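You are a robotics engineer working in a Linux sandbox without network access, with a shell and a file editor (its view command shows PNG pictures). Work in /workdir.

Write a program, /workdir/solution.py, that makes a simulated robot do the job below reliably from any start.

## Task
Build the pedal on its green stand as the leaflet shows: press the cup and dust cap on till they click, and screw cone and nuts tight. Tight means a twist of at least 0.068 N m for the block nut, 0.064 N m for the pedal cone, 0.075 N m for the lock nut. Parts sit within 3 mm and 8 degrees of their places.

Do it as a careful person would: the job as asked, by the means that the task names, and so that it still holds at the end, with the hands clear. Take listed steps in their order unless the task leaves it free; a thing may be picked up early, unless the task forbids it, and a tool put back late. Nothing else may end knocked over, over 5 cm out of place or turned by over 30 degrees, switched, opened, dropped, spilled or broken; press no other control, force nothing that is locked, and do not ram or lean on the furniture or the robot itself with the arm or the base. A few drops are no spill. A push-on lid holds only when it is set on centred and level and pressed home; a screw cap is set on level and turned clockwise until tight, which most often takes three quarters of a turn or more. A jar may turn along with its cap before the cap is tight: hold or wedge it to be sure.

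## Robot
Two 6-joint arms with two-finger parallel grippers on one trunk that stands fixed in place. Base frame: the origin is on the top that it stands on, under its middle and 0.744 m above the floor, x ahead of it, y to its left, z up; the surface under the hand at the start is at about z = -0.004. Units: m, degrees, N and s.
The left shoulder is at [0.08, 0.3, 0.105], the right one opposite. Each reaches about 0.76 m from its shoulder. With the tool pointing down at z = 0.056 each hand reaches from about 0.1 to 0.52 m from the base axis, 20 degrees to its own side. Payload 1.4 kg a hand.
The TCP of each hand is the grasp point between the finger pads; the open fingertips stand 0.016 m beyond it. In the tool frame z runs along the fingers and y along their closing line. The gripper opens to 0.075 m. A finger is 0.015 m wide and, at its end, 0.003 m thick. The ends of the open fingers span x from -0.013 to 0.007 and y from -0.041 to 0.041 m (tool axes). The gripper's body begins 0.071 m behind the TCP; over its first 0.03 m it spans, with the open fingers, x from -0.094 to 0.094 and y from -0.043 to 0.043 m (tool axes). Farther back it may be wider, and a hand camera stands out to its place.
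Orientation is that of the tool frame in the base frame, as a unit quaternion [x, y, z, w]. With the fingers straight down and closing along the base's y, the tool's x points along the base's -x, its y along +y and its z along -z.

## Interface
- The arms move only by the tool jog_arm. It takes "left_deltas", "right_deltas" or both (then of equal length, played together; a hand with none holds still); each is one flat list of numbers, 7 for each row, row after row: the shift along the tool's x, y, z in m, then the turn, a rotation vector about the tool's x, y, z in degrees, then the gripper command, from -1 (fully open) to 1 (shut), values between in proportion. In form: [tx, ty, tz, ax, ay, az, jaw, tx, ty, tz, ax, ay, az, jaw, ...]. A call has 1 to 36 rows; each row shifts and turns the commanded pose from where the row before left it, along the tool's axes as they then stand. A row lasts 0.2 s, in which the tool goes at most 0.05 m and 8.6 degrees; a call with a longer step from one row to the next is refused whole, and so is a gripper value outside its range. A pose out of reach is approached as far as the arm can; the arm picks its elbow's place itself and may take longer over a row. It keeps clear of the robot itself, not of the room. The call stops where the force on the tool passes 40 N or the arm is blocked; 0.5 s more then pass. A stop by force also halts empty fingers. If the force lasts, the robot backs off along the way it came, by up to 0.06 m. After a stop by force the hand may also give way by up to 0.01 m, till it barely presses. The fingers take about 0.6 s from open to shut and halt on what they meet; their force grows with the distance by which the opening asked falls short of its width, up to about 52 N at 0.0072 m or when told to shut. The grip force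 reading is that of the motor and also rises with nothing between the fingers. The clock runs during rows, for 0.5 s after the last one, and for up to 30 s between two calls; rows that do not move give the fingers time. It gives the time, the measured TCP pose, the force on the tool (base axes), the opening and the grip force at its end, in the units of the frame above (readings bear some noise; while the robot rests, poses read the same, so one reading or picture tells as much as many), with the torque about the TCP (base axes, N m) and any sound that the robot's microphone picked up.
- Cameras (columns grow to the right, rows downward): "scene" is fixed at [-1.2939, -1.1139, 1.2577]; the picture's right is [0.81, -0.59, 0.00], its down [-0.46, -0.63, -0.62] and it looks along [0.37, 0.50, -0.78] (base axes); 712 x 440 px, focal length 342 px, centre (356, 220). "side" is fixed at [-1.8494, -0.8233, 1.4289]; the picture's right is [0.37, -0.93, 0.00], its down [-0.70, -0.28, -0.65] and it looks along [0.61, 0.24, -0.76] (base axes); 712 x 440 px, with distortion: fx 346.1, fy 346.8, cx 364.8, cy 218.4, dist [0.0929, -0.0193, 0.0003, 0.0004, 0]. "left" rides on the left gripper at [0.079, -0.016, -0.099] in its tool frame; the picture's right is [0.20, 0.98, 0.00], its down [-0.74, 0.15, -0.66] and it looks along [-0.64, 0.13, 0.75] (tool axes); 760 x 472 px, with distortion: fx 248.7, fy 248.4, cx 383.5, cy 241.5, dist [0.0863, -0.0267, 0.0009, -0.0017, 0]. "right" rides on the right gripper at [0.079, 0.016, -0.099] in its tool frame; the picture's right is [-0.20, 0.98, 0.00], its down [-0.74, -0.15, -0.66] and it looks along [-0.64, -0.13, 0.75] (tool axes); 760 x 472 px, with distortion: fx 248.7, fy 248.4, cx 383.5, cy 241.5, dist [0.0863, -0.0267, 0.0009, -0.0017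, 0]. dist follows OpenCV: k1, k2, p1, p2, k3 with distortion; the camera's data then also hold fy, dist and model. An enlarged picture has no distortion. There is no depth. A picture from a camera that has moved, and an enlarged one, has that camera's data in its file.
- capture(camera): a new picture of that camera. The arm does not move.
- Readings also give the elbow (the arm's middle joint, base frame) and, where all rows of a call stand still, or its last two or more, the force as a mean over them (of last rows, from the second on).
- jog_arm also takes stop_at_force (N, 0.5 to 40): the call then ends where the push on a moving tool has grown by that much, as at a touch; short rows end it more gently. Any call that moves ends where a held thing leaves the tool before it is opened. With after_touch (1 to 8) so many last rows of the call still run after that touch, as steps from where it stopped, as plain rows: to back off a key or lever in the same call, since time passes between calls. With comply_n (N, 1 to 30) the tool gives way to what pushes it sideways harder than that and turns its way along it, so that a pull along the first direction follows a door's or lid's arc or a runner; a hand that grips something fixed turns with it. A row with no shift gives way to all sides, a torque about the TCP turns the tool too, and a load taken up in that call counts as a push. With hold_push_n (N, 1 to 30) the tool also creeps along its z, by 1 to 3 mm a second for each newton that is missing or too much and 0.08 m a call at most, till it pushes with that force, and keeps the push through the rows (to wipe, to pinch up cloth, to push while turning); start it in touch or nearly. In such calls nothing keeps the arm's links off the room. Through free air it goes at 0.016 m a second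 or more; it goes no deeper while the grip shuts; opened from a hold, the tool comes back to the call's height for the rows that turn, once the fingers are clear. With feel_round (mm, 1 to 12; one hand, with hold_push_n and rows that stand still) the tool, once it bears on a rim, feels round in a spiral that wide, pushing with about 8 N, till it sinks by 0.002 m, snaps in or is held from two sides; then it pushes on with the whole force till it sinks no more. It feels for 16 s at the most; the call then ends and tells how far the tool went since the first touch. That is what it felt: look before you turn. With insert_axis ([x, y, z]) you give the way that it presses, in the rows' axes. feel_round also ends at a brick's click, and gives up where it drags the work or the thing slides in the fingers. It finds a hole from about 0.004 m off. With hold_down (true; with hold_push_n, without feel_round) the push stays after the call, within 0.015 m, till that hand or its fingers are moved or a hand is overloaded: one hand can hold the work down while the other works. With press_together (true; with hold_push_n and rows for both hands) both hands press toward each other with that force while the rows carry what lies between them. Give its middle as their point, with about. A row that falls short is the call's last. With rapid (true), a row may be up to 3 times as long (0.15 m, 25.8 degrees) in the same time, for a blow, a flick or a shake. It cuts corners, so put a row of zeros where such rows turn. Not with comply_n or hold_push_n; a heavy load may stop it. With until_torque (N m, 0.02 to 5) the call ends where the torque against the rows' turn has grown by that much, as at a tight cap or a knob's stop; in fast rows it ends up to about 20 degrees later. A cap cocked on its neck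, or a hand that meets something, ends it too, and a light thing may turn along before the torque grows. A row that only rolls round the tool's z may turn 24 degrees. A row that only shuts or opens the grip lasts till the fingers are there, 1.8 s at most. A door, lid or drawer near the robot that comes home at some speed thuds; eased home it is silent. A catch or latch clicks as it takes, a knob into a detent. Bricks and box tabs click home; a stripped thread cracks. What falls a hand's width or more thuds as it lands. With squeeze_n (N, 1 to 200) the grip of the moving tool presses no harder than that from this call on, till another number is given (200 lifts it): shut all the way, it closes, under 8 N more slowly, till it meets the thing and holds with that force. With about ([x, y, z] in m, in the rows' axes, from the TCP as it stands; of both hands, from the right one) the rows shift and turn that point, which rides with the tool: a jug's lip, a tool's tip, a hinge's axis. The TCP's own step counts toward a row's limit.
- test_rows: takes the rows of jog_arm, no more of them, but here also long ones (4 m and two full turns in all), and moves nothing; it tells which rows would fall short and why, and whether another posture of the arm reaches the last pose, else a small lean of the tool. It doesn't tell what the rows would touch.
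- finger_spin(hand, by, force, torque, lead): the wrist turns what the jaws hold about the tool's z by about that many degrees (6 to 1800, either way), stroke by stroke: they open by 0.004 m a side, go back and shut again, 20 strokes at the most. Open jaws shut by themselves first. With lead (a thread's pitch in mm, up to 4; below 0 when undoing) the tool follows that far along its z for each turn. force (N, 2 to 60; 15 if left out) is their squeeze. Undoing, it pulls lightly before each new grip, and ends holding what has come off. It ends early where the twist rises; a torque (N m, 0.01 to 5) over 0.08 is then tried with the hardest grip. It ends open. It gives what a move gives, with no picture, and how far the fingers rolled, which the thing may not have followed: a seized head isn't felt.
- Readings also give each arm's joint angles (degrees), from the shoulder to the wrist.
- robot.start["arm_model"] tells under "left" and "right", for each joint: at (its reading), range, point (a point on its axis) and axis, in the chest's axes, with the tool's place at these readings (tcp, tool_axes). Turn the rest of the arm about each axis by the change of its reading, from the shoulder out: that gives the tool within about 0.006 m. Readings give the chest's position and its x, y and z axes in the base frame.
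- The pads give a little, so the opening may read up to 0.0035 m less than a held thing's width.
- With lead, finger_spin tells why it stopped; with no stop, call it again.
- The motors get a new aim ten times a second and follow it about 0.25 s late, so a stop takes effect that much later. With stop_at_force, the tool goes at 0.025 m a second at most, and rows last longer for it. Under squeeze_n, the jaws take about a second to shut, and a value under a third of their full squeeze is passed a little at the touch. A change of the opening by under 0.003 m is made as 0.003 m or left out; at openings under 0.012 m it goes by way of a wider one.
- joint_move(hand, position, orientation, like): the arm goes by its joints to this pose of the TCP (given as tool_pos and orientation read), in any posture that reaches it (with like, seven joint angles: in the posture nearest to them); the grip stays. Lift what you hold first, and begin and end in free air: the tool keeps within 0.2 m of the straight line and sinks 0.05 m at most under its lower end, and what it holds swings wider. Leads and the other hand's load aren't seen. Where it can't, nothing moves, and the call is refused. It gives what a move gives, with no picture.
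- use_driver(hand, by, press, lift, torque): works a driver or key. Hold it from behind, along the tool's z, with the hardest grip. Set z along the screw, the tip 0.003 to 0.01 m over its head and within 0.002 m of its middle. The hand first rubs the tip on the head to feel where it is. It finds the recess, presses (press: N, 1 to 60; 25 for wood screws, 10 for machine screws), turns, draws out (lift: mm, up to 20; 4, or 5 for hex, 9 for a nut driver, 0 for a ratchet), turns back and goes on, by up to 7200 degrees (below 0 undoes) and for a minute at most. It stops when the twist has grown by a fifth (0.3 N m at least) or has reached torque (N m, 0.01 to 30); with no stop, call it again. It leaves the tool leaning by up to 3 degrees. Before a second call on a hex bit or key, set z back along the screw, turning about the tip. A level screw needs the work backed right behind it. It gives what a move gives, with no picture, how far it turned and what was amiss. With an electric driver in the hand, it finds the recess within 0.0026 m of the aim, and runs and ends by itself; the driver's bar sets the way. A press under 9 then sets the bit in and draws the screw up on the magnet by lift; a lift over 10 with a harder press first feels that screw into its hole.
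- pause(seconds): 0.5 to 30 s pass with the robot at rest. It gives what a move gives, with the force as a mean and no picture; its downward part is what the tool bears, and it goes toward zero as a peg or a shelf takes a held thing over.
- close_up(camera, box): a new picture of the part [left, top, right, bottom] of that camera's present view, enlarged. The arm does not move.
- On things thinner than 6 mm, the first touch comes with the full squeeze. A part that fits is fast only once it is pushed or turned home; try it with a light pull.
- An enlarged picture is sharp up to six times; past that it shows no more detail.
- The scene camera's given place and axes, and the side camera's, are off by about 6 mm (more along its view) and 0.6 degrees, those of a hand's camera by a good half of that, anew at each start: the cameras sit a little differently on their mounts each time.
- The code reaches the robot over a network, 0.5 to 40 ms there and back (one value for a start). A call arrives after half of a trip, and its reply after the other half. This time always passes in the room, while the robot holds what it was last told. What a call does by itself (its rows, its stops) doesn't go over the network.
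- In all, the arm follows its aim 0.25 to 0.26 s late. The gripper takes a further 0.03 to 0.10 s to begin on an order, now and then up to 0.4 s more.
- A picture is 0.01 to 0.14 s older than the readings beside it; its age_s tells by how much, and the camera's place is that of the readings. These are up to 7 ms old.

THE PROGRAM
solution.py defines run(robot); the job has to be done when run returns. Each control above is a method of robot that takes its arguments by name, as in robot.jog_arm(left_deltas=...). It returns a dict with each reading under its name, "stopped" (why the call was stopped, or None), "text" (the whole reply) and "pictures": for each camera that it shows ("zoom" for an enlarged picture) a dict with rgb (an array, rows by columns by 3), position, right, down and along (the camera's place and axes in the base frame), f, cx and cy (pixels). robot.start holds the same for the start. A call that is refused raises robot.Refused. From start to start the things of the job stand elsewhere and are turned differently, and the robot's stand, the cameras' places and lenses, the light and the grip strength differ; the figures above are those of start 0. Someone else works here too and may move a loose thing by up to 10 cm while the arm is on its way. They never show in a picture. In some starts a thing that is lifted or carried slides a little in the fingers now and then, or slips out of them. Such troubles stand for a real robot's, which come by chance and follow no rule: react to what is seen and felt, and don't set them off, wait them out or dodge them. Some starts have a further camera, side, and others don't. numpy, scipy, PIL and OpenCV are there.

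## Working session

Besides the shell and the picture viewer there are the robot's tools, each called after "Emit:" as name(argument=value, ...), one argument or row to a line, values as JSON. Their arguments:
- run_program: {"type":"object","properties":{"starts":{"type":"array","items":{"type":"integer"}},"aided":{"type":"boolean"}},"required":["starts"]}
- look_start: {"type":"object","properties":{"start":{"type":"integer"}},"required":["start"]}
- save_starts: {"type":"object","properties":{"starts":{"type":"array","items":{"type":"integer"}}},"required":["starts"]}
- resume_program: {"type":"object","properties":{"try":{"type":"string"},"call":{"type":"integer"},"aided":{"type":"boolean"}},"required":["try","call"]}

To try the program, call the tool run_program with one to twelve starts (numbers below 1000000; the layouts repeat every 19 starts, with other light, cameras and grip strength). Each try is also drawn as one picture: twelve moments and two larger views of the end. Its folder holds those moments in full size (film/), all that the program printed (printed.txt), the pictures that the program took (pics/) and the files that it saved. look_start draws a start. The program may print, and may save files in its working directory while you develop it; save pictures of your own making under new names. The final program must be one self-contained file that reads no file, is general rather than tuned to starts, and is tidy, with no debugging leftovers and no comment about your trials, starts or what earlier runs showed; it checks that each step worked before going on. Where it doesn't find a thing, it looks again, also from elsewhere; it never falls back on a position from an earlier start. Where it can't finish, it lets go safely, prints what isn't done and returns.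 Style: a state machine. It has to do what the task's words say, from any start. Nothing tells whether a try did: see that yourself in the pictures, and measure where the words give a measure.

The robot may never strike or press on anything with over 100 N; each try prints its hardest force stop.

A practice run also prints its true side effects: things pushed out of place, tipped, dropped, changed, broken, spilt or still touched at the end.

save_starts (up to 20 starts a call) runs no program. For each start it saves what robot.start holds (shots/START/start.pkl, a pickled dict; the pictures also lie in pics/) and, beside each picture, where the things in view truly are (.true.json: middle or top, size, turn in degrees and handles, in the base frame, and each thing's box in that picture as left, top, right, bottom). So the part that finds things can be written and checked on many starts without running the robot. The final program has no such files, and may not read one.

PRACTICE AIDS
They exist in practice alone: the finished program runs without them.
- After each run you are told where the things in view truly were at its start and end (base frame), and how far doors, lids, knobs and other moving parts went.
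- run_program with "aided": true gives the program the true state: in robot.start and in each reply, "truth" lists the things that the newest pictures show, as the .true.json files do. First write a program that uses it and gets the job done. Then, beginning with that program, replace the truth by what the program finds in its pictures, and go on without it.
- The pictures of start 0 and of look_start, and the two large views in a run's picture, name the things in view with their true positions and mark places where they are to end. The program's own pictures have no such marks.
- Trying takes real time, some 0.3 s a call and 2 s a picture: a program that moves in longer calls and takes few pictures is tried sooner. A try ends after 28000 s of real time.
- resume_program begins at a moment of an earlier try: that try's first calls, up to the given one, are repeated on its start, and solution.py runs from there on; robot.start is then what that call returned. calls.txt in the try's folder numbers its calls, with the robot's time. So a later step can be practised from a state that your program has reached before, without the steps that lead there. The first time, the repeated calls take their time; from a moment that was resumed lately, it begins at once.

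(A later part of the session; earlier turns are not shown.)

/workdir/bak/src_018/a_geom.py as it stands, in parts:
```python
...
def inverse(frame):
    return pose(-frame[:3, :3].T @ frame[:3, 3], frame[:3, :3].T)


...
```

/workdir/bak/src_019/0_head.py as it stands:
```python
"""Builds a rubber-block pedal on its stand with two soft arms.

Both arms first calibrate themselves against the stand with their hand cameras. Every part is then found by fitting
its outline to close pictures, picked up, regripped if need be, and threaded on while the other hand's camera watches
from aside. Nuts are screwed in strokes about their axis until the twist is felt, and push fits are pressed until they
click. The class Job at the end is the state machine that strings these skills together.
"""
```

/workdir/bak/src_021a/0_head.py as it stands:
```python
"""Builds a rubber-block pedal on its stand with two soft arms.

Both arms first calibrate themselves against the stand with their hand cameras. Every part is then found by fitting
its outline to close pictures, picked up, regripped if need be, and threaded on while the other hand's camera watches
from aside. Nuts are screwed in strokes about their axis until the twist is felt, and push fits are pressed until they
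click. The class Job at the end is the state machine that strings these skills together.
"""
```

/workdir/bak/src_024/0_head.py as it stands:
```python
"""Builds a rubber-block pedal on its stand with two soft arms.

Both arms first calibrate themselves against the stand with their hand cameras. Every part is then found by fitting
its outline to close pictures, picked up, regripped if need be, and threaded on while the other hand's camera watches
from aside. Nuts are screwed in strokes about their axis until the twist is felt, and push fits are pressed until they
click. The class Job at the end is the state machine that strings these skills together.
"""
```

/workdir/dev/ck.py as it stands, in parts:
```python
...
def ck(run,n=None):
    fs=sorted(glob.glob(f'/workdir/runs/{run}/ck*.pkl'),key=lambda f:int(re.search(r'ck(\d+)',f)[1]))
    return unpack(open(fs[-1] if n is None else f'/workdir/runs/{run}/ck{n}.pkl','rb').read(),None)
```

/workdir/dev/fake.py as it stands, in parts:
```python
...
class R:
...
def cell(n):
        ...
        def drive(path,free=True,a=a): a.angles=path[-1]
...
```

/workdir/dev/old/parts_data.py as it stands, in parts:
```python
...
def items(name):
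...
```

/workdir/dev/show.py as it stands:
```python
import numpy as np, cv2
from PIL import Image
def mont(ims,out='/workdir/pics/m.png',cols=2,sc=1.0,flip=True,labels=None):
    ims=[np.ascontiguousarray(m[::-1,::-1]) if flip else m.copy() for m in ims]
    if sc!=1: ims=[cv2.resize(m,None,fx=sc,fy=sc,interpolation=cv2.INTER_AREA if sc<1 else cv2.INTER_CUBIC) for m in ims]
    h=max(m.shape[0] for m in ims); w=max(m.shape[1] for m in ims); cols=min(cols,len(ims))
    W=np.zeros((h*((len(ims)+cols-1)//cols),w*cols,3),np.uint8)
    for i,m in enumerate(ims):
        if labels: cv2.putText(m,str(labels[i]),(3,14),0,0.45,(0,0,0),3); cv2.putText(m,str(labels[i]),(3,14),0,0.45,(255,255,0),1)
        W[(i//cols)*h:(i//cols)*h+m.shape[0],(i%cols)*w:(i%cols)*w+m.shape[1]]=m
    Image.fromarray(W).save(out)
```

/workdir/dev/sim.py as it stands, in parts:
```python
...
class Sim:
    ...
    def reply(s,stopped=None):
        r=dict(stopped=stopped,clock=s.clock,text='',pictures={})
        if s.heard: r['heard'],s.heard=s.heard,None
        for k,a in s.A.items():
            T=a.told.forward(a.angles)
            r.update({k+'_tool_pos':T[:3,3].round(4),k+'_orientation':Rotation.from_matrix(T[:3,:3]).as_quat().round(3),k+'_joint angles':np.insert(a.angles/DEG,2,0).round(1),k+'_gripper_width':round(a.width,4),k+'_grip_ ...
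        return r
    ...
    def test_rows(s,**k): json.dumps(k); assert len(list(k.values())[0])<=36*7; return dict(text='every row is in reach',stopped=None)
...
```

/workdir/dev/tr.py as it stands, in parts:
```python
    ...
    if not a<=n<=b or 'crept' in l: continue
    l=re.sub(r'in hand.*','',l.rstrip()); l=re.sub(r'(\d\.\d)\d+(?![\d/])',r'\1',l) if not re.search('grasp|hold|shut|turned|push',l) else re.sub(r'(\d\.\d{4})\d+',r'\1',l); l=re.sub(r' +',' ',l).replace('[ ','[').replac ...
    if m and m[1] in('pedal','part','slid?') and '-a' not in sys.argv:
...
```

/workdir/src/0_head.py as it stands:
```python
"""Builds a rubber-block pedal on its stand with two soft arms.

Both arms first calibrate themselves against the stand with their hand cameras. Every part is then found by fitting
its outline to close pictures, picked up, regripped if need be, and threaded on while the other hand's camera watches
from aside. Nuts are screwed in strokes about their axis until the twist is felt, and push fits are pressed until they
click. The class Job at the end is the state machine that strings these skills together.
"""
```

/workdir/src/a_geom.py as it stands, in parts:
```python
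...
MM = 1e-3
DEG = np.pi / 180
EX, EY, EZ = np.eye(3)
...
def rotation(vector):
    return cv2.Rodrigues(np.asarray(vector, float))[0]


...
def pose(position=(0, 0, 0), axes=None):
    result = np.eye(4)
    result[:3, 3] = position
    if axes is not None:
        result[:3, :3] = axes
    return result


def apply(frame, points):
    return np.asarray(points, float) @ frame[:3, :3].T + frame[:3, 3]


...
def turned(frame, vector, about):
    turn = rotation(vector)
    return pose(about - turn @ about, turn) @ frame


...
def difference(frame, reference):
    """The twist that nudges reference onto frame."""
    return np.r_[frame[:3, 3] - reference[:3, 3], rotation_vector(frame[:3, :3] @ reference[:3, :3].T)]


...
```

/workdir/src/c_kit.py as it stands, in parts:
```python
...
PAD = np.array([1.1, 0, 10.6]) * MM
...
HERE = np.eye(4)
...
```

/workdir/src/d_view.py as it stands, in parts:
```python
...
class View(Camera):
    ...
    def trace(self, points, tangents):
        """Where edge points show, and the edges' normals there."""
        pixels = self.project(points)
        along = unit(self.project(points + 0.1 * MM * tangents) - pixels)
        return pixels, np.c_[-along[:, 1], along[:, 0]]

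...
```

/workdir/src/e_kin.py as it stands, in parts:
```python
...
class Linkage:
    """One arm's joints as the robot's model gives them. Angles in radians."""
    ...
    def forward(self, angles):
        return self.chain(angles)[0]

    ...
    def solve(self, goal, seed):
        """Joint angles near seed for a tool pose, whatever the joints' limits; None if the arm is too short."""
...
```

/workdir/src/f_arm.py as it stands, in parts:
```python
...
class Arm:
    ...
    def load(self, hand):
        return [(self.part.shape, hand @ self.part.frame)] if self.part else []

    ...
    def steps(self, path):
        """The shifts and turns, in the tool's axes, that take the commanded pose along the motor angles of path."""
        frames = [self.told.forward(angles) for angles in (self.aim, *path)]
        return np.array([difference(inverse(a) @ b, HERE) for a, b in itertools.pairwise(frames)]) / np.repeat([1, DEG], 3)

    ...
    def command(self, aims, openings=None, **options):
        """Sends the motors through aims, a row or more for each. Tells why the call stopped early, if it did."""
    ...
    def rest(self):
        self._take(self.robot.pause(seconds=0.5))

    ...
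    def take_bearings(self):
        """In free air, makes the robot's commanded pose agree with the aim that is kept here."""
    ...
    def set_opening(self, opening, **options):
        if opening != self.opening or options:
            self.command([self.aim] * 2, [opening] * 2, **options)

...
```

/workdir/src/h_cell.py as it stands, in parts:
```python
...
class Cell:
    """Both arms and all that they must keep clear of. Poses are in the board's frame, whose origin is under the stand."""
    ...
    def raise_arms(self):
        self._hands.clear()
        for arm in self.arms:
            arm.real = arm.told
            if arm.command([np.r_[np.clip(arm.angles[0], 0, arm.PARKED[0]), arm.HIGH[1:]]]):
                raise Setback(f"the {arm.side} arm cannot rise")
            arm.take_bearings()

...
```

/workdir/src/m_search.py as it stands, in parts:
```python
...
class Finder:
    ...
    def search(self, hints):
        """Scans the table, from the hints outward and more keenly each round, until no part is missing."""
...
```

```bash
cd /workdir; f(){ sed -n "$2,$3p" runs/024_start$1/log.txt | grep -v patch | sed -E 's/in hand.*//; s/ +/ /g; s/\[ /[/g; s/ \]/]/g' | cut -c1-150; echo ----; }; f 30 425 482; f 30 535 560; f 26 545 573; f 28 635 657
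```

```text
 part 207 left 0.84/200 [0.3 1.3 -1.5]
 at [-26.06 0.01 143.43] lean [0.08 0.02] yaw -43.3 
 pedal 208 left 0.69/405 [-2.7 -1.5 -0.2]
 part 208 left 0.72/148 [-2.3 0.5 -3.]
 at [-26. 0.29 143.16] lean [-0.13 0.2] yaw -41.6 
 pedal 209 left 0.69/457 [0.5 -0. 0.7]
 part 209 left 0.73/162 [-1.2 0.3 -1.2]
 at [-26.02 0.26 143.07] lean [-0.08 0.17] yaw -41.8 
 shut 175 0.0099 12.5
 turned 156 0.0095 11.3 0.1
 turned 137 0.0095 11.5 0.08
 turned 118 0.0095 11.4 0.09
 turned 98 0.0095 11.3 0.07
 turned 79 0.0095 11.6 0.11
 turned 60 0.0095 11.3 0.11
 pedal 210 left 0.74/452 [0.4 0.5 1.1]
 part 210 left 0.81/152 [0.1 0.1 -0.3]
 at [-25.99 0.08 142.54] lean [0.02 0.] yaw -30.3 
 shut 175 0.0095 13.5
 turned 60 0.0095 13.5 0.1
 pedal 211 left 0.70/453 [1. 0.6 0.8]
 part 211 left 0.79/155 [-0.6 -0.6 -0.]
 at [-26.02 -0.32 142.6] lean [-0. -0.25] yaw -30.8 
 shut 175 0.0091 22.8
 turned 60 0.0091 22.6 0.12
 pedal 212 left 0.69/451 [-0.1 -0.2 0.6]
 part 212 left 0.79/146 [-0.5 -0.4 -1.]
 at [-25.98 -0.19 142.07] lean [0.04 -0.17] yaw -29.3 
 shut 175 0.0095 15.3
 turned 60 0.0095 15.4 0.14
 pedal 213 left 0.69/454 [0.7 0.5 0.8]
 part 213 left 0.80/90 [-0.1 -0.5 -0.3]
 at [-25.98 -0.24 141.67] lean [0.01 -0.25] yaw -28.5 
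 shut 175 0.0095 11.7
 turned 60 0.0095 12.3 0.1
 pedal 214 left 0.68/469 [0.2 -0.1 0.7]
 part 214 left 0.81/89 [-0.2 -0.6 -0.2]
 at [-25.99 -0.29 141.35] lean [-0.03 -0.3] yaw -29.0 
 shut 175 0.0095 11.2
 turned 60 0.0095 10.6 0.08
 pedal 215 left 0.68/468 [0.1 0.2 0.4]
 part 215 left 0.77/86 [0.3 -0.5 0.3]
 at [-25.99 -0.3 141.01] lean [0. -0.29] yaw -30.4 
 shut 175 0.0171 11.6
[754 971s 1891w 144c p216] SETBACK FIX Setback('the fingers are not on the block nut')
[754 971s 1891w 144c p216] == RECOVER block nut
[759 977s 1907w 144c p216] == DECIDE block nut
[759 977s 1907w 144c p216] == CHECK block nut
 released
 pedal 216 left 0.68/488 [1.2 1.5 0.4]
 part 216 left 0.82/155 [-0.7 -0.5 -0.7]
 at [-26.05 -0.37 140.8] lean [-2.68 -0.72] yaw -31.0 
[760 977s 1908w 145c p217] == FIX block nut
 turning left lean 14.000000000000027 175.05321567311998 115.0
 short [25.47 21.17 61.01 83.49 92.54 1.34] [25.83 18.78 65.92 82.02 92.17 1.19]
[764 986s 1917w 146c p217] SETBACK FIX Setback('the left arm has fallen short')
[764 986s 1917w 146c p217] == RECOVER block nut
 sight 217 left 0.64 [0.6 -0.3 -1.4 0.4 0.5 0.2]
----
 shut 175 0.0099 7.5
 turned 60 0.0099 7.5 0.11
 pedal 229 left 0.67/409 [-0.1 0.3 -0.3]
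 part 229 left 0.78/52 [0.2 -0.5 0.4]
 at [-25.99 -0.31 139.51] lean [-0.01 -0.24] yaw -30.2 
 shut 175 0.0099 8.2
 turned 60 0.0099 7.5 0.05
 pedal 230 left 0.67/411 [-0.6 -0. -0.7]
 part 230 left 0.81/42 [0.5 -0.5 0.2]
 at [-25.98 -0.25 139.1] lean [0. -0.19] yaw -28.1 
 shut 175 0.0175 9.6
[848 1118s 2371w 154c p231] SETBACK FIX Setback('the fingers are not on the block nut')
[848 1118s 2371w 154c p231] == RECOVER block nut
[853 1124s 2385w 154c p231] == DECIDE block nut
[853 1124s 2385w 154c p231] == CHECK block nut
 released
 pedal 231 left 0.69/432 [0. 0.4 -0.4]
 part 231 left 0.84/117 [-1. -0.1 -0.7]
 at [-26.13 0.01 139.13] lean [-2.19 -0.77] yaw -28.9 
[854 1124s 2386w 154c p232] == FIX block nut
 turning left lean 14.000000000000027 179.99958297897103 119.99999999999999
 short [25.09 20.81 61.52 82.98 93.18 3.38] [25.21 18.72 65.94 81.69 92.43 2.71]
[858 1134s 2396w 156c p232] SETBACK FIX Setback('the left arm has fallen short')
[858 1134s 2396w 156c p232] == RECOVER block nut
[862 1139s 2400w 156c p232] == DECIDE block nut
[862 1139s 2400w 156c p232] == CHECK block nut
----
 crept [-0.25 0.57 0.18]
 pedal 233 left 0.37/377 [-0.1 0.3 -0.1]
 part 233 left 0.35/64 [0.4 -0.1 0.4]
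 at [-26. 0. 138.85] lean [0. 0.] yaw -76.6 
[795 1065s 2288w 162c p234] SETBACK FIX Setback('the block nut does not show on the pedal')
[795 1065s 2288w 162c p234] == RECOVER block nut
[800 1072s 2308w 162c p234] == DECIDE block nut
[800 1072s 2308w 162c p234] == CHECK block nut
 released
 pedal 234 left 0.19/501 [-1. -0.8 3.]
 part 234 left 0.38/80 [6.2 6.7 -5.7]
 at [-26. 0. 138.85] lean [0. 0.] yaw -76.6 
 pedal 235 left 0.15/706 [2.5 1.5 2.6]
 part 235 left 0.81/197 [6.6 -10.3 -2.3]
 at [-25.44 -0.82 136.98] lean [0.28 -0.58] yaw -62.2 
[805 1081s 2318w 163c p236] == FIX block nut
 turning left lean 21.0 154.8626419521553 140.0
 pedal 236 left 0.41/415 [6.7 -4.8 -1.3]
 part 236 left 0.84/178 [0.1 -4.5 2.3]
 at [-25.96 -0.15 135.63] lean [0.08 -0.16] yaw -63.3 
 pedal 237 left 0.43/400 [-0.1 -0.1 0.6]
 part 237 left 0.79/176 [0.1 -3.6 3.1]
 at [-25.97 0.01 135.87] lean [0.09 -0.06] yaw -62.4 
 pedal 238 left 0.41/387 [0.5 0.4 0.4]
 part 238 left 0.80/176 [0.1 -3.1 2.7]
 at [-25.98 0.03 136.49] lean [0.08 0.05] yaw -61.1 
 short [28.77 11.14 83.34 82.03 67.77 -73.67] [28.82 8.34 87.25 80.44 68.18 -73.46]
[829 1114s 2362w 166c p239] SETBACK FIX Setback('the left arm has fallen short')
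[829 1114s 2362w 166c p239] == RECOVER block nut
----
 pedal 247 left 0.74/197 [0. 0. 0.2]
 part 247 left 0.81/191 [-0.9 1.4 -1.2]
 at [26.02 0.03 142.46] lean [0.05 -0.01] yaw -107.6 
 shut 116 0.0102 22.1
 turned -19 0.0094 17.5 0.08
 pedal 248 left 0.70/195 [-0.4 -0.2 0.1]
 part 248 left 0.79/190 [-0.4 1.4 -1.1]
 at [26.09 0.08 142.06] lean [0.05 0.03] yaw -109.5 
 shut 116 0.0102 18.4
 turned -19 0.0094 15.1 0.08
 pedal 249 left 0.71/178 [-0.7 0.6 -0.7]
 part 249 left 0.84/156 [-0.9 2. -1.7]
 at [26.08 0.08 141.75] lean [0.05 0.02] yaw -108.9 
 shut 116 0.0102 17.5
 turned -19 0.0096 10.9 0.09
 pedal 250 left 0.69/185 [-0.7 0.7 -0.8]
 part 250 left 0.78/181 [-0.9 1.8 -1.5]
 at [26.07 0.07 141.47] lean [0.03 0.01] yaw -110.3 
 shut 116 0.0096 11.2
 turned -19 0.0096 10.9 0.1
 short [47.21 27.58 60.39 85.35 102.43 64.5] [46.82 24.6 64.47 83.1 101.64 64.21]
[921 1276s 2912w 172c p251] SETBACK FIX Setback('the left arm has fallen short')
[921 1276s 2912w 172c p251] == RECOVER block nut
----
```

```bash
cd /workdir/dev; cat ck.py; cat > q1.py <<'E'
from ck import *
import glob,re,sys
np.set_printoptions(precision=1,suppress=True,linewidth=170)
for s in sys.argv[1:]:
    ns=sorted(int(re.search(r'ck(\d+)',f)[1]) for f in glob.glob(f'/workdir/runs/024_start{s}/ck*.pkl'))
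    print('#',s)
    for n in ns[:16]:
        j=ck(f'024_start{s}',n); a=j.cell.arms[0]
        print(n,j.steps[0].kind.name,'mid',a.lag.mean(0)/DEG,'half',np.diff(a.lag,axis=0)[0]/2/DEG,'now',(a.aim-a.angles)/DEG,a.adrift)
    print(a.told.limits.T/DEG)
E
PYTHONPATH=.:$PYTHONPATH python3 q1.py 30 28; sed -n 755,768p ../runs/024_start30/calls.txt | cut -c1-200
```

```text
from common import *
import re,io
exec(open('/workdir/dev/rec.py').read().split('class _P')[1].join(['class _P','']).split('def tweak')[0])
def ck(run,n=None):
    fs=sorted(glob.glob(f'/workdir/runs/{run}/ck*.pkl'),key=lambda f:int(re.search(r'ck(\d+)',f)[1]))
    return unpack(open(fs[-1] if n is None else f'/workdir/runs/{run}/ck{n}.pkl','rb').read(),None)
# 30
105 barrel mid [ 0.   0.1 -0.1 -0.   0.   0.1] half [0.3 0.7 0.8 0.8 0.8 0.7] now [-0.6  1.  -1.6  0.9 -0.7 -0.8] False
256 tread block mid [ 0.1  0.2 -0.4 -0.2 -0.   0.1] half [0.2 1.  0.9 0.9 0.7 0.7] now [-0.   1.  -1.3  0.7 -0.6 -0.5] False
349 tread block mid [ 0.   0.2 -0.3 -0.2 -0.1  0.1] half [0.3 0.9 1.  0.8 0.7 0.6] now [-0.4  0.9  0.8 -1.  -1.1 -0.5] False
457 end plate mid [-0.   0.1 -0.6 -0.1  0.   0.2] half [0.3 0.9 1.  1.  0.9 0.7] now [ 0.1  1.  -1.4  0.6 -0.6 -0.3] False
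596 block nut mid [ 0.1  0.2 -0.6 -0.1 -0.1  0.2] half [0.3 0.9 1.  1.  0.8 0.8] now [-0.1  0.7  1.1 -1.3 -1.4  1.2] False
759 block nut mid [-0.   0.4 -0.6  0.   0.2 -0. ] half [0.3 1.2 1.2 1.1 1.  0.7] now [-0.   1.8 -3.3  2.   0.4 -0.7] False
772 block nut mid [-0.   0.3 -0.5  0.   0.2 -0. ] half [0.3 1.1 1.2 1.1 1.  0.7] now [ 0.1  0.8  0.7 -0.8 -0.5 -0.6] False
853 block nut mid [-0.1  0.2 -0.4 -0.3  0.3  0.1] half [0.3 1.2 1.1 1.2 1.1 0.7] now [-0.1  1.8 -3.4  2.2  0.4 -0.2] False
862 block nut mid [-0.1  0.2 -0.4 -0.3  0.3  0.1] half [0.3 1.2 1.1 1.2 1.1 0.7] now [-0.  -0.2  1.  -0.3 -0.  -0.3] True
956 block nut mid [-0.1  0.2 -0.6 -0.1  0.2  0.1] half [0.1 1.1 1.  0.9 1.1 0.7] now [-0.3  0.9  0.  -0.   1.  -0.7] False
1033 block nut mid [ 0.1  0.5 -0.9  0.4  0.3  0.3] half [0.2 1.1 0.9 0.9 1.2 0.8] now [ 0.1  1.9 -4.1  3.1  0.2  0.1] False
1075 block nut mid [ 0.2  0.6 -1.   0.7  0.3  0.3] half [0.2 1.1 0.8 0.9 1.1 0.8] now [ 0.1  1.5 -2.   1.4 -0.2 -0.9] True
1131 block nut mid [ 0.   0.2 -0.7  0.5  0.2  0.1] half [0.1 1.  0.8 0.9 0.8 0.7] now [ 0.1  0.8 -0.2  0.   0.9 -0.5] False
1317 block nut mid [ 0.2 -0.2 -0.5  0.5 -0.2  0.1] half [0.3 0.9 1.1 1.  0.8 0.7] now [ 0.3  1.1 -2.8  2.4 -0.2  0.1] False
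1402 block nut mid [ 0.3 -0.2 -0.7  0.7 -0.2  0.2] half [0.3 0.9 1.1 1.  0.8 0.6] now [-0.1  0.6 -1.  -0.6 -0.7  0.8] False
1459 block nut mid [ 0.1 -0.1 -0.4  0.4 -0.   0.1] half [0.3 1.  1.1 1.  0.8 0.7] now [ 0.1 -0.1 -0.6 -0.4 -0.  -2.8] True
[[-148.  -88.    2.  -88.    2. -118.]
 [ 173.  118.  175.   88.  178.  118.]]
# 28
100 barrel mid [-0.  -0.  -0.1 -0.1 -0.1 -0. ] half [0.4 0.6 0.9 0.9 0.6 0.7] now [ 0.1 -0.3 -1.1  0.8  0.4  0.6] False
216 tread block mid [-0.1 -0.   0.1 -0.5  0.1 -0. ] half [0.4 0.7 1.  0.9 0.8 0.6] now [-0.2  0.9 -0.7  0.5 -0.2 -0.5] False
297 tread block mid [-0.  -0.1  0.2 -0.5 -0.1 -0.1] half [0.4 0.8 0.9 0.9 0.7 0.8] now [-0.3  0.8 -0.9  0.7 -0.8 -0.5] False
386 end plate mid [-0.1 -0.1  0.2 -0.4 -0.1 -0.2] half [0.4 0.8 0.9 0.8 0.8 0.7] now [-0.3  0.9 -0.9  0.5 -0.7 -0.3] False
502 block nut mid [-0.2 -0.1 -0.2 -0.2 -0.1 -0.3] half [0.4 0.9 1.  0.8 0.9 0.7] now [-0.5  1.  -1.   0.7 -0.9 -0.8] False
763 block nut mid [ 0.1  0.6 -0.7  0.   0.  -0.1] half [0.4 1.2 1.1 0.9 0.8 0.7] now [ 0.5  1.8 -0.7  1.3 -0.5  0.6] False
926 block nut mid [ 0.3  0.9 -1.   0.4  0.1 -0.3] half [0.4 1.1 1.  0.9 0.8 0.8] now [-0.1  0.5 -0.7  0.4 -0.1 -0.9] True
1070 cup mid [ 0.   0.3 -0.2 -0.4  0.   0. ] half [0.1 0.8 0.9 0.7 0.7 0.7] now [ 0.   1.  -1.  -1.1  0.9 -0.5] False
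1211 ball cage mid [ 0.   0.  -0.1 -0.5 -0.   0.1] half [0.3 1.  0.9 0.7 0.8 0.7] now [ 0.6  0.9  0.4 -0.5  1.2 -0.2] False
1231 ball cage mid [ 0.   0.1 -0.2 -0.5  0.1  0.1] half [0.3 1.1 0.9 0.7 0.8 0.7] now [-0.1  1.7 -1.8  0.8 -0.3 -0.5] False
1251 ball cage mid [ 0.   0.1 -0.2 -0.5  0.1  0. ] half [0.3 1.1 0.9 0.7 0.7 0.7] now [ 0.3 -1.   1.5 -0.2  1.  -0.8] False
1268 ball cage mid [ 0.   0.2 -0.2 -0.5  0.1  0. ] half [0.3 1.2 0.9 0.7 0.6 0.7] now [-0.1  1.7 -1.5  0.6 -0.3 -0.6] False
1350 cone mid [ 0.   0.1 -0.  -0.5  0.1  0. ] half [0.3 1.1 1.1 0.8 0.7 0.7] now [ 0.2  0.4 -0.6 -1.2 -0.4 -0.8] False
1592 cone mid [ 0.3  0.2  0.1 -0.4  0.2  0.3] half [0.4 1.1 1.1 0.9 0.9 0.7] now [ 0.2  1.6 -2.1  1.3  0.   0.1] False
1641 cone mid [ 0.3  0.3 -0.3 -0.2  0.2  0.3] half [0.3 1.  1.2 0.8 0.8 0.8] now [ 0.5  1.2  0.1  0.4  0.8 -0.6] False
1689 washer mid [ 0.3  0.3 -0.5 -0.1  0.2  0.3] half [0.3 1.1 1.2 0.7 0.6 0.7] now [ 0.5  1.4 -0.8 -0.1  1.1 -0.6] False
[[-148.  -88.    2.  -88.    2. -118.]
 [ 173.  118.  175.   88.  178.  118.]]
755 971.7 s pause
756 973.0 s jog_arm
757 974.4 s jog_arm
758 975.4 s pause
759 976.6 s jog_arm
760 976.6 s close_up
761 979.2 s jog_arm
762 979.5 s test_rows
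763 985.3 s jog_arm
764 986.3 s pause
765 987.3 s pause
766 988.5 s jog_arm
767 989.5 s pause
768 990.7 s jog_arm
```

```bash
cd /workdir; cat dev/build.py; cat > dev/exp25.py <<'E'
np.set_printoptions(precision=2,suppress=True,linewidth=170)
def run(robot):
    cell=Cell(robot); cell.raise_arms(); arm=cell.arms[0]
    q=np.array([5,17,70,79,92,1])*DEG
    arm.drive([q]); 
    def sync():
        arm.aim=q.copy(); arm.adrift=True; arm.take_bearings(); arm.rest()
    H=arm.told.forward(q); P=apply(H,PAD)
    def arc(a,b):
        path=[q]
        for az in np.linspace(a,b,int(abs(b-a)/7.5)+2)[1:]:
            path.append(arm.told.solve(turned(H,EZ*az*DEG,P),path[-1]))
        return path[1:]
    def show(t): trace(t,(arm.aim-arm.angles)/DEG,arm.reply['clock'])
    sync(); show('sync')
    trace({k:v for k,v in arm.reply.items() if k!='pictures'})
    arm.command(arc(0,55))
    for k in range(8):
        p=arc(55,-55); arm.command(p+p[-1:]); show('low ')
        p=arc(-55,55); arm.command(p+p[-1:]); show('high')
    trace(arm.reply['text'])
    arm.command(arc(55,0)); show('mid')
    sync(); show('sync')
    for k in range(30):
        arm.command([q+np.array([0,3,-5,2,0,0])*DEG*(k%2)]*2)
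        if k%6<2: show('wig')
    sync(); show('sync')
    for k in range(30):
        arm.set_opening(0.0 if k%2 else 0.02,squeeze_n=12)
    for k in range(3): arm.command([q+np.array([0,3,-5,2,0,0])*DEG*(1-k%2)]*2); show('after grips')
    trace(robot.test_rows(left_deltas=[0,0,0,0,0,0,0])['text'])
E
python3 dev/build.py exp25
```

```text
import glob,re,sys
out=''
for f in sorted(glob.glob('/workdir/src/[0-9a-z]*.py')):
    s=re.sub(r'^from [a-z]_\w+ import \*\n','',open(f).read(),flags=re.M).strip('\n')
    out+=s+('\n' if f.endswith('0_head.py') else '\n\n\n')
args=[]
for n in sys.argv[1:]:
    if n.endswith('.pkl'):
        import base64,zlib; args+=['CK=%r'%base64.b64encode(zlib.compress(open(n,'rb').read())),'CKCALL='+re.findall(r'ck(\d+)',n)[0]]
    else: args.append(n)
if not args: out=re.sub(r'^.*# DEV\n','',out,flags=re.M)
for n in args: out+=(open(f'/workdir/dev/{n}.py').read() if '=' not in n else n+'\n')+'\n'
open('/workdir/solution.py','w').write(out.rstrip('\n')+'\n')
compile(out,'solution.py','exec')
```

Emit:
run_program(
  starts=[30],
  aided=true,
)

```text
start 30: the program ran to its end; ended at 157 s after 93 calls; force stops 0; side effects: none; picture: runs/025_start30/film.png
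truly, at the start (base frame, m): chrome barrel middle [0.48, 0.168, 0.047], turned -140.0 degrees; tread block middle [0.318, 0.2, 0.047], turned -75.0 degrees; tread block middle [0.614, 0.316, 0.035], turned 111.0 degrees; end plate middle [0.445, 0.263, 0.017], turned -140.0 degrees; block nut middle [0.529, 0.303, 0.016], turned -140.0 degrees; block nut middle [0.497, 0.341, 0.016], turned -140.0 degrees; pedal cup middle [0.38, 0.027, 0.014], turned 136.0 degrees; dust cap middle [0.195, -0.166, 0.008], turned 0.0 degrees; pedal stand middle [0.36, 0.132, 0.089], turned -140.0 degrees; rubber-block footpedal board middle [0.36, 0.132, 0.007], turned -140.0 degrees; leaflet middle [0.512, -0.118, 0.127], turned -138.0 degrees; green work shorts middle [0.769, 0.447, 0.028], its own corners (two of the hem, then the upper outer ends) [[0.811, 0.469, -0.004], [0.72, 0.561, -0.004], [0.641, 0.493, 0.0], [0.718, 0.364, -0.003]], the middle of its top edge [0.705, 0.491, -0.004], 18% lying open; sprung saddle board middle [0.347, 0.147, -0.28], turned -140.0 degrees
truly, at the end (base frame, m): chrome barrel middle [0.48, 0.168, 0.047], turned -140.0 degrees; tread block middle [0.318, 0.2, 0.047], turned -75.0 degrees; tread block middle [0.614, 0.316, 0.035], turned 111.0 degrees; end plate middle [0.445, 0.263, 0.017], turned -140.0 degrees; block nut middle [0.529, 0.303, 0.016], turned -140.0 degrees; block nut middle [0.497, 0.341, 0.016], turned -140.0 degrees; pedal cup middle [0.38, 0.027, 0.014], turned 136.0 degrees; dust cap middle [0.195, -0.166, 0.008], turned 0.0 degrees; pedal stand middle [0.36, 0.132, 0.089], turned -140.0 degrees; rubber-block footpedal board middle [0.36, 0.132, 0.007], turned -140.0 degrees; leaflet middle [0.512, -0.118, 0.127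], turned -138.0 degrees; green work shorts middle [0.769, 0.447, 0.028], its own corners (two of the hem, then the upper outer ends) [[0.811, 0.469, -0.004], [0.72, 0.561, -0.004], [0.641, 0.493, 0.0], [0.718, 0.364, -0.003]], the middle of its top edge [0.705, 0.491, -0.004], 18% lying open
```

```bash
cd /workdir; cut -c1-1500 runs/025_start30/log.txt
```

```text
sync [-0.1   0.18 -1.32  0.92  0.08 -0.4 ] 8.2
{'stopped': None, 'text': 'clock: 8.2\nleft_tool_pos: [0.4128, 0.2732, 0.1819]\nleft_orientation: [0.03, 0.992, 0.01, 0.121]\nleft_wrist_force: [-5.1, -0.5, -5.1]\nleft_mean force: [-4.79, -0.25, -5.19]\nleft_ft_torque: [-0.03, -0.07, 0.0]\nleft_gripper_width: 0.0749\nleft_grip_force: 0.1\nleft_joint angles: [5.1, 16.8, 0.0, 71.3, 78.1, 91.9, 1.4]\nleft_elbow: [0.156, 0.291, 0.3579]\nright_tool_pos: [0.2736, -0.2949, 0.3035]\nright_orientation: [-0.005, 0.954, 0.007, 0.301]\nright_wrist_force: [-3.5, -0.5, -6.8]\nright_mean force: [-2.64, 0.24, -7.21]\nright_ft_torque: [0.11, -0.12, -0.04]\nright_gripper_width: 0.0749\nright_grip_force: 0.1\nright_joint angles: [0.9, -20.3, 0.0, 80.8, 84.5, 89.6, 0.5]\nright_elbow: [-0.0122, -0.301, 0.3529]\nchest position: [0.0, 0.0002, 0.1051]\nchest axes: [[1.0, 0.0, 0.0], [0.0, 1.0, 0.0], [0.0, 0.0, 1.0]]', 'clock': 8.2, 'left_tool_pos': [0.4128, 0.2732, 0.1819], 'left_orientation': [0.03, 0.992, 0.01, 0.121], 'left_wrist_force': [-5.1, -0.5, -5.1], 'left_mean force': [-4.79, -0.25, -5.19], 'left_ft_torque': [-0.03, -0.07, 0.0], 'left_gripper_width': 0.0749, 'left_grip_force': 0.1, 'left_joint angles': [5.1, 16.8, 0.0, 71.3, 78.1, 91.9, 1.4], 'left_elbow': [0.156, 0.291, 0.3579], 'right_tool_pos': [0.2736, -0.2949, 0.3035], 'right_orientation': [-0.005, 0.954, 0.007, 0.301], 'right_wrist_force': [-3.5, -0.5, -6.8], 'right_mean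 force': [-2.64, 0.24, -7.21], 'right_ft_torque': [0.11, -0.12, -0.04], 'right_gripper_width': 0.0749, 'right_grip
low  [-0.23 -0.69 -0.31  0.54 -1.   -1.22] 14.1
high [-0.19  0.77 -0.66  0.49  0.91  1.59] 17.9
low  [-0.18 -1.06  0.34  0.39 -1.02 -1.18] 21.7
high [-0.2   0.46 -0.27  0.36  0.95  1.53] 25.4
low  [-0.13 -1.25  0.77  0.51 -1.06 -1.35] 29.2
high [-0.24  0.45 -0.37  0.63  0.69  1.12] 33.0
low  [-0.17 -1.27  0.66  0.43 -1.06 -1.4 ] 36.7
high [-0.28  0.24 -0.03  0.46  0.63  1.1 ] 40.5
low  [-0.1  -1.59  1.42  0.01 -1.   -1.27] 44.3
high [-0.24  0.27  0.12  0.53  0.74  1.08] 48.0
low  [-0.08 -2.05  1.95 -0.08 -0.62 -0.92] 52.0
high [-0.29 -0.01  0.66  0.32  0.72  1.24] 55.8
low  [-0.21 -2.08  2.12 -0.23 -1.06 -1.48] 59.5
high [-0.32 -0.02  0.76  0.03  0.59  0.71] 63.4
low  [-0.17 -2.37  2.58 -0.67 -1.   -1.65] 67.2
high [-0.33 -0.22  1.05  0.33  0.66  0.83] 70.9
clock: 70.9
left_tool_pos: [0.4205, 0.269, 0.1899]
left_orientation: [-0.421, 0.898, 0.054, 0.114]
left_wrist_force: [-8.0, 1.1, -4.1]
left_ft_torque: [-0.06, -0.04, -0.05]
left_gripper_width: 0.0749
left_grip_force: 0.1
left_joint angles: [4.8, 20.8, 0.0, 63.7, 87.2, 101.9, 54.2]
left_elbow: [0.1731, 0.29, 0.352]
right_tool_pos: [0.2736, -0.2949, 0.3036]
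right_orientation: [-0.005, 0.954, 0.007, 0.301]
right_wrist_force: [-2.9, 0.2, -6.8]
right_ft_torque: [0.09, -0.07, -0.02]
right_gripper_width: 0.0749
right_grip_force: 0.0
right_joint angles: [0.9, -20.3, 0.0, 80.8, 84.5, 89.6, 0.5]
right_elbow: [-0.0122, -0.301, 0.3529]
left joints allow a turn about the tool's z of: [0.0, -60.0]
chest position: [0.0, 0.0002, 0.1051]
chest axes: [[1.0, 0.0, 0.0], [0.0, 1.0, 0.0], [0.0, 0.0, 1.0]]
mid [-0.01 -3.5   4.45 -2.31 -0.74 -1.29] 73.3
sync [ 0.03 -1.02  0.5  -0.39 -0.7  -0.42] 75.1
wig [ 0.03 -1.02  0.5  -0.39 -0.7  -0.42] 76.1
wig [-0.01  0.96 -0.58  0.56 -0.69 -0.41] 77.0
wig [ 0.   -1.21  0.78 -0.98 -0.68 -0.44] 81.8
wig [-0.01  1.23 -1.32  0.71 -0.68 -0.42] 82.7
wig [ 0.15 -1.13  0.52 -0.81 -0.61 -0.42] 87.5
wig [ 0.17  1.54 -2.08  1.06 -0.61 -0.45] 88.4
wig [ 0.04 -1.22  0.56 -0.83 -0.61 -0.42] 93.2
wig [ 0.02  1.4  -1.68  0.9  -0.58 -0.4 ] 94.1
wig [-0.02 -1.02  0.41 -0.56 -0.63 -0.45] 99.1
wig [ 0.03  1.25 -1.6   1.   -0.58 -0.4 ] 100.0
sync [ 0.   -1.35  0.89 -0.83 -0.58 -0.44] 105.7
after grips [ 0.06  1.3  -1.6   0.84 -0.57 -0.39] 154.9
after grips [ 0.15 -1.24  0.42 -0.61 -0.53 -0.43] 155.9
after grips [ 0.09  0.94 -1.09  0.86 -0.52 -0.43] 156.8
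every row is in reach
```

```bash
cd /workdir; cat > dev/exp25.py <<'E'
np.set_printoptions(precision=2,suppress=True,linewidth=170)
def run(robot):
    cell=Cell(robot); cell.raise_arms(); arm=cell.arms[0]
    def sync():
        arm.aim=q.copy(); arm.adrift=True; arm.take_bearings(); arm.rest()
    def arc(a,b,P,step=7.5):
        path=[q]
        for az in np.linspace(a,b,int(abs(b-a)/step)+2)[1:]:
            path.append(arm.told.solve(turned(H,EZ*az*DEG,P),path[-1]))
        return path[1:]
    def bias():
        out=[]
        for s in (1,-1,1,-1):
            arm.command([q+np.array([2,3,-5,2,2,2])*DEG*s]*2+[q]*3); out.append(arm.angles)
        return difference(arm.told.forward(np.mean(out,0)),arm.told.forward(q))/np.repeat([MM,DEG],3)
    for name,j4,piv,step,rest,both in [('base',65,PAD,7.5,1,0),('tcp',65,0*PAD,7.5,1,0),('both',65,PAD,7.5,1,1),('rest',65,PAD,7.5,4,0),('fine',65,PAD,3.75,1,0),('far',65,8*PAD,7.5,1,0),('j4',74,PAD,7.5,1,0),('j4',76,PAD,7.5,1,0)]:
        q=np.array([5,15,72,j4,92,1])*DEG
        arm.command([q]); sync(); b=bias(); H=arm.told.forward(q); P=apply(H,piv)
        arm.command(arc(0,55,P,step))
        for k in range(8):
            p=arc(55,-55,P,step); r=arc(-55,55,P,step)
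            if both: arm.command(p+p[-1:]*rest+r+r[-1:]*rest)
            else: arm.command(p+p[-1:]*rest); arm.command(r+r[-1:]*rest)
        arm.command(arc(55,0,P,step)); trace(name,np.max(p+r,0)[3]/DEG,b,bias()-b,arm.reply['clock'])
E
python3 dev/build.py exp25
```

```text
(no output)
```

Emit:
run_program(
  starts=[30],
  aided=true,
)

```text
start 30: the program ran to its end; ended at 703 s after 228 calls; force stops 0; side effects: none; picture: runs/026_start30/film.png
truly, at the start (base frame, m): chrome barrel middle [0.48, 0.168, 0.047], turned -140.0 degrees; tread block middle [0.318, 0.2, 0.047], turned -75.0 degrees; tread block middle [0.614, 0.316, 0.035], turned 111.0 degrees; end plate middle [0.445, 0.263, 0.017], turned -140.0 degrees; block nut middle [0.529, 0.303, 0.016], turned -140.0 degrees; block nut middle [0.497, 0.341, 0.016], turned -140.0 degrees; pedal cup middle [0.38, 0.027, 0.014], turned 136.0 degrees; dust cap middle [0.195, -0.166, 0.008], turned 0.0 degrees; pedal stand middle [0.36, 0.132, 0.089], turned -140.0 degrees; rubber-block footpedal board middle [0.36, 0.132, 0.007], turned -140.0 degrees; leaflet middle [0.512, -0.118, 0.127], turned -138.0 degrees; green work shorts middle [0.769, 0.447, 0.028], its own corners (two of the hem, then the upper outer ends) [[0.811, 0.469, -0.004], [0.72, 0.561, -0.004], [0.641, 0.493, 0.0], [0.718, 0.364, -0.003]], the middle of its top edge [0.705, 0.491, -0.004], 18% lying open; sprung saddle board middle [0.347, 0.147, -0.28], turned -140.0 degrees
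truly, at the end (base frame, m): chrome barrel middle [0.48, 0.168, 0.047], turned -140.0 degrees; tread block middle [0.318, 0.2, 0.047], turned -75.0 degrees; tread block middle [0.614, 0.316, 0.035], turned 111.0 degrees; end plate middle [0.445, 0.263, 0.017], turned -140.0 degrees; block nut middle [0.529, 0.303, 0.016], turned -140.0 degrees; block nut middle [0.497, 0.341, 0.016], turned -140.0 degrees; pedal cup middle [0.38, 0.027, 0.014], turned 136.0 degrees; dust cap middle [0.195, -0.166, 0.008], turned 0.0 degrees; pedal stand middle [0.36, 0.132, 0.089], turned -140.0 degrees; rubber-block footpedal board middle [0.36, 0.132, 0.007], turned -140.0 degrees; leaflet middle [0.512, -0.118, 0.127], turned -138.0 degrees; green work shorts middle [0.769, 0.447, 0.028], its own corners (two of the hem, then the upper outer ends) [[0.811, 0.469, -0.004], [0.72, 0.561, -0.004], [0.641, 0.493, 0.0], [0.718, 0.364, -0.003]], the middle of its top edge [0.705, 0.491, -0.004], 18% lying open
```

```bash
cd /workdir; cut -c1-300 runs/026_start30/log.txt
```

```text
base 86.37344206713966 [-0.84 -0.17 -2.13  0.05  0.39 -0.03] [ 2.95  0.28  6.72  0.07 -0.1   0.1 ] 84.8
tcp 85.7633339038821 [-0.75  0.59 -2.35 -0.02  0.46  0.07] [-1.64  0.01  1.17  0.16  0.09 -0.04] 164.5
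both 86.37344206713966 [-0.88  0.72 -1.91  0.07  0.35  0.02] [ 3.31 -1.25  8.35 -0.07 -0.27 -0.  ] 239.7
rest 86.37344206713966 [-1.22  0.67 -1.63  0.07  0.25  0.03] [ 4.16 -0.01  6.78 -0.02 -0.03  0.06] 328.9
fine 86.37423602505413 [ 0.69 -0.24 -1.6   0.05  0.35  0.01] [-5.63 -0.31 -0.88 -0.02  0.13 -0.01] 460.1
far 91.48134847978076 [ 0.05 -0.14 -2.75  0.07  0.4  -0.03] [-4.23  1.03  5.49  0.31  0.6  -2.  ] 542.6
j4 86.85731602853117 [ 0.35  1.25 -1.92 -0.02  0.39 -0.01] [ 6.03 -1.1   4.84  0.04 -0.07  0.07] 622.5
j4 87.21774718949148 [ 0.21  0.16 -1.07  0.02  0.24 -0.02] [ 5.16 -1.67  3.16  0.04  0.16  0.05] 702.5
```

```bash
cd /workdir/dev; cat > q2.py <<'E'
from common import *
import pickle
np.set_printoptions(precision=2,suppress=True,linewidth=170)
st=pickle.load(open('/workdir/shots/0/start.pkl','rb')); L=Linkage(st,'left')
for name,j4,piv,step in [('base',65,PAD,7.5),('fine',65,PAD,3.75),('j4',74,PAD,7.5),('j4',76,PAD,7.5)]:
  q=np.array([5,15,72,j4,92,1])*DEG; H=L.forward(q); P=apply(H,piv)
  arc=lambda a,b:[turned(H,EZ*az*DEG,P) for az in np.linspace(a,b,int(abs(b-a)/step)+2)[1:]]
  fr=[H]+arc(0,55)+(arc(55,-55)+arc(-55,55))*8+arc(55,0)
  for dec in (3,4,5):
    C=H.copy()
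    for a,b in itertools.pairwise(fr):
        d=difference(inverse(a)@b,HERE); C=C@pose(d[:3].round(dec),rotation(d[3:]))
    print(name,dec,difference(C,H)[:3]/MM)
E
PYTHONPATH=.:$PYTHONPATH python3 q2.py
```

```text
base 3 [-13.08   0.72   0.  ]
base 4 [ 2.64 -0.78  6.01]
base 5 [ 0.16 -0.41  0.18]
fine 3 [0. 0. 0.]
fine 4 [-4.18  0.1   0.  ]
fine 5 [-0.68 -0.18 -1.05]
j4 3 [0. 0. 0.]
j4 4 [ 6.11 -0.91  4.17]
j4 5 [ 0.09 -0.57  0.43]
j4 3 [0. 0. 0.]
j4 4 [ 6.31 -0.88  3.75]
j4 5 [-0.21 -0.4  -0.1 ]
```

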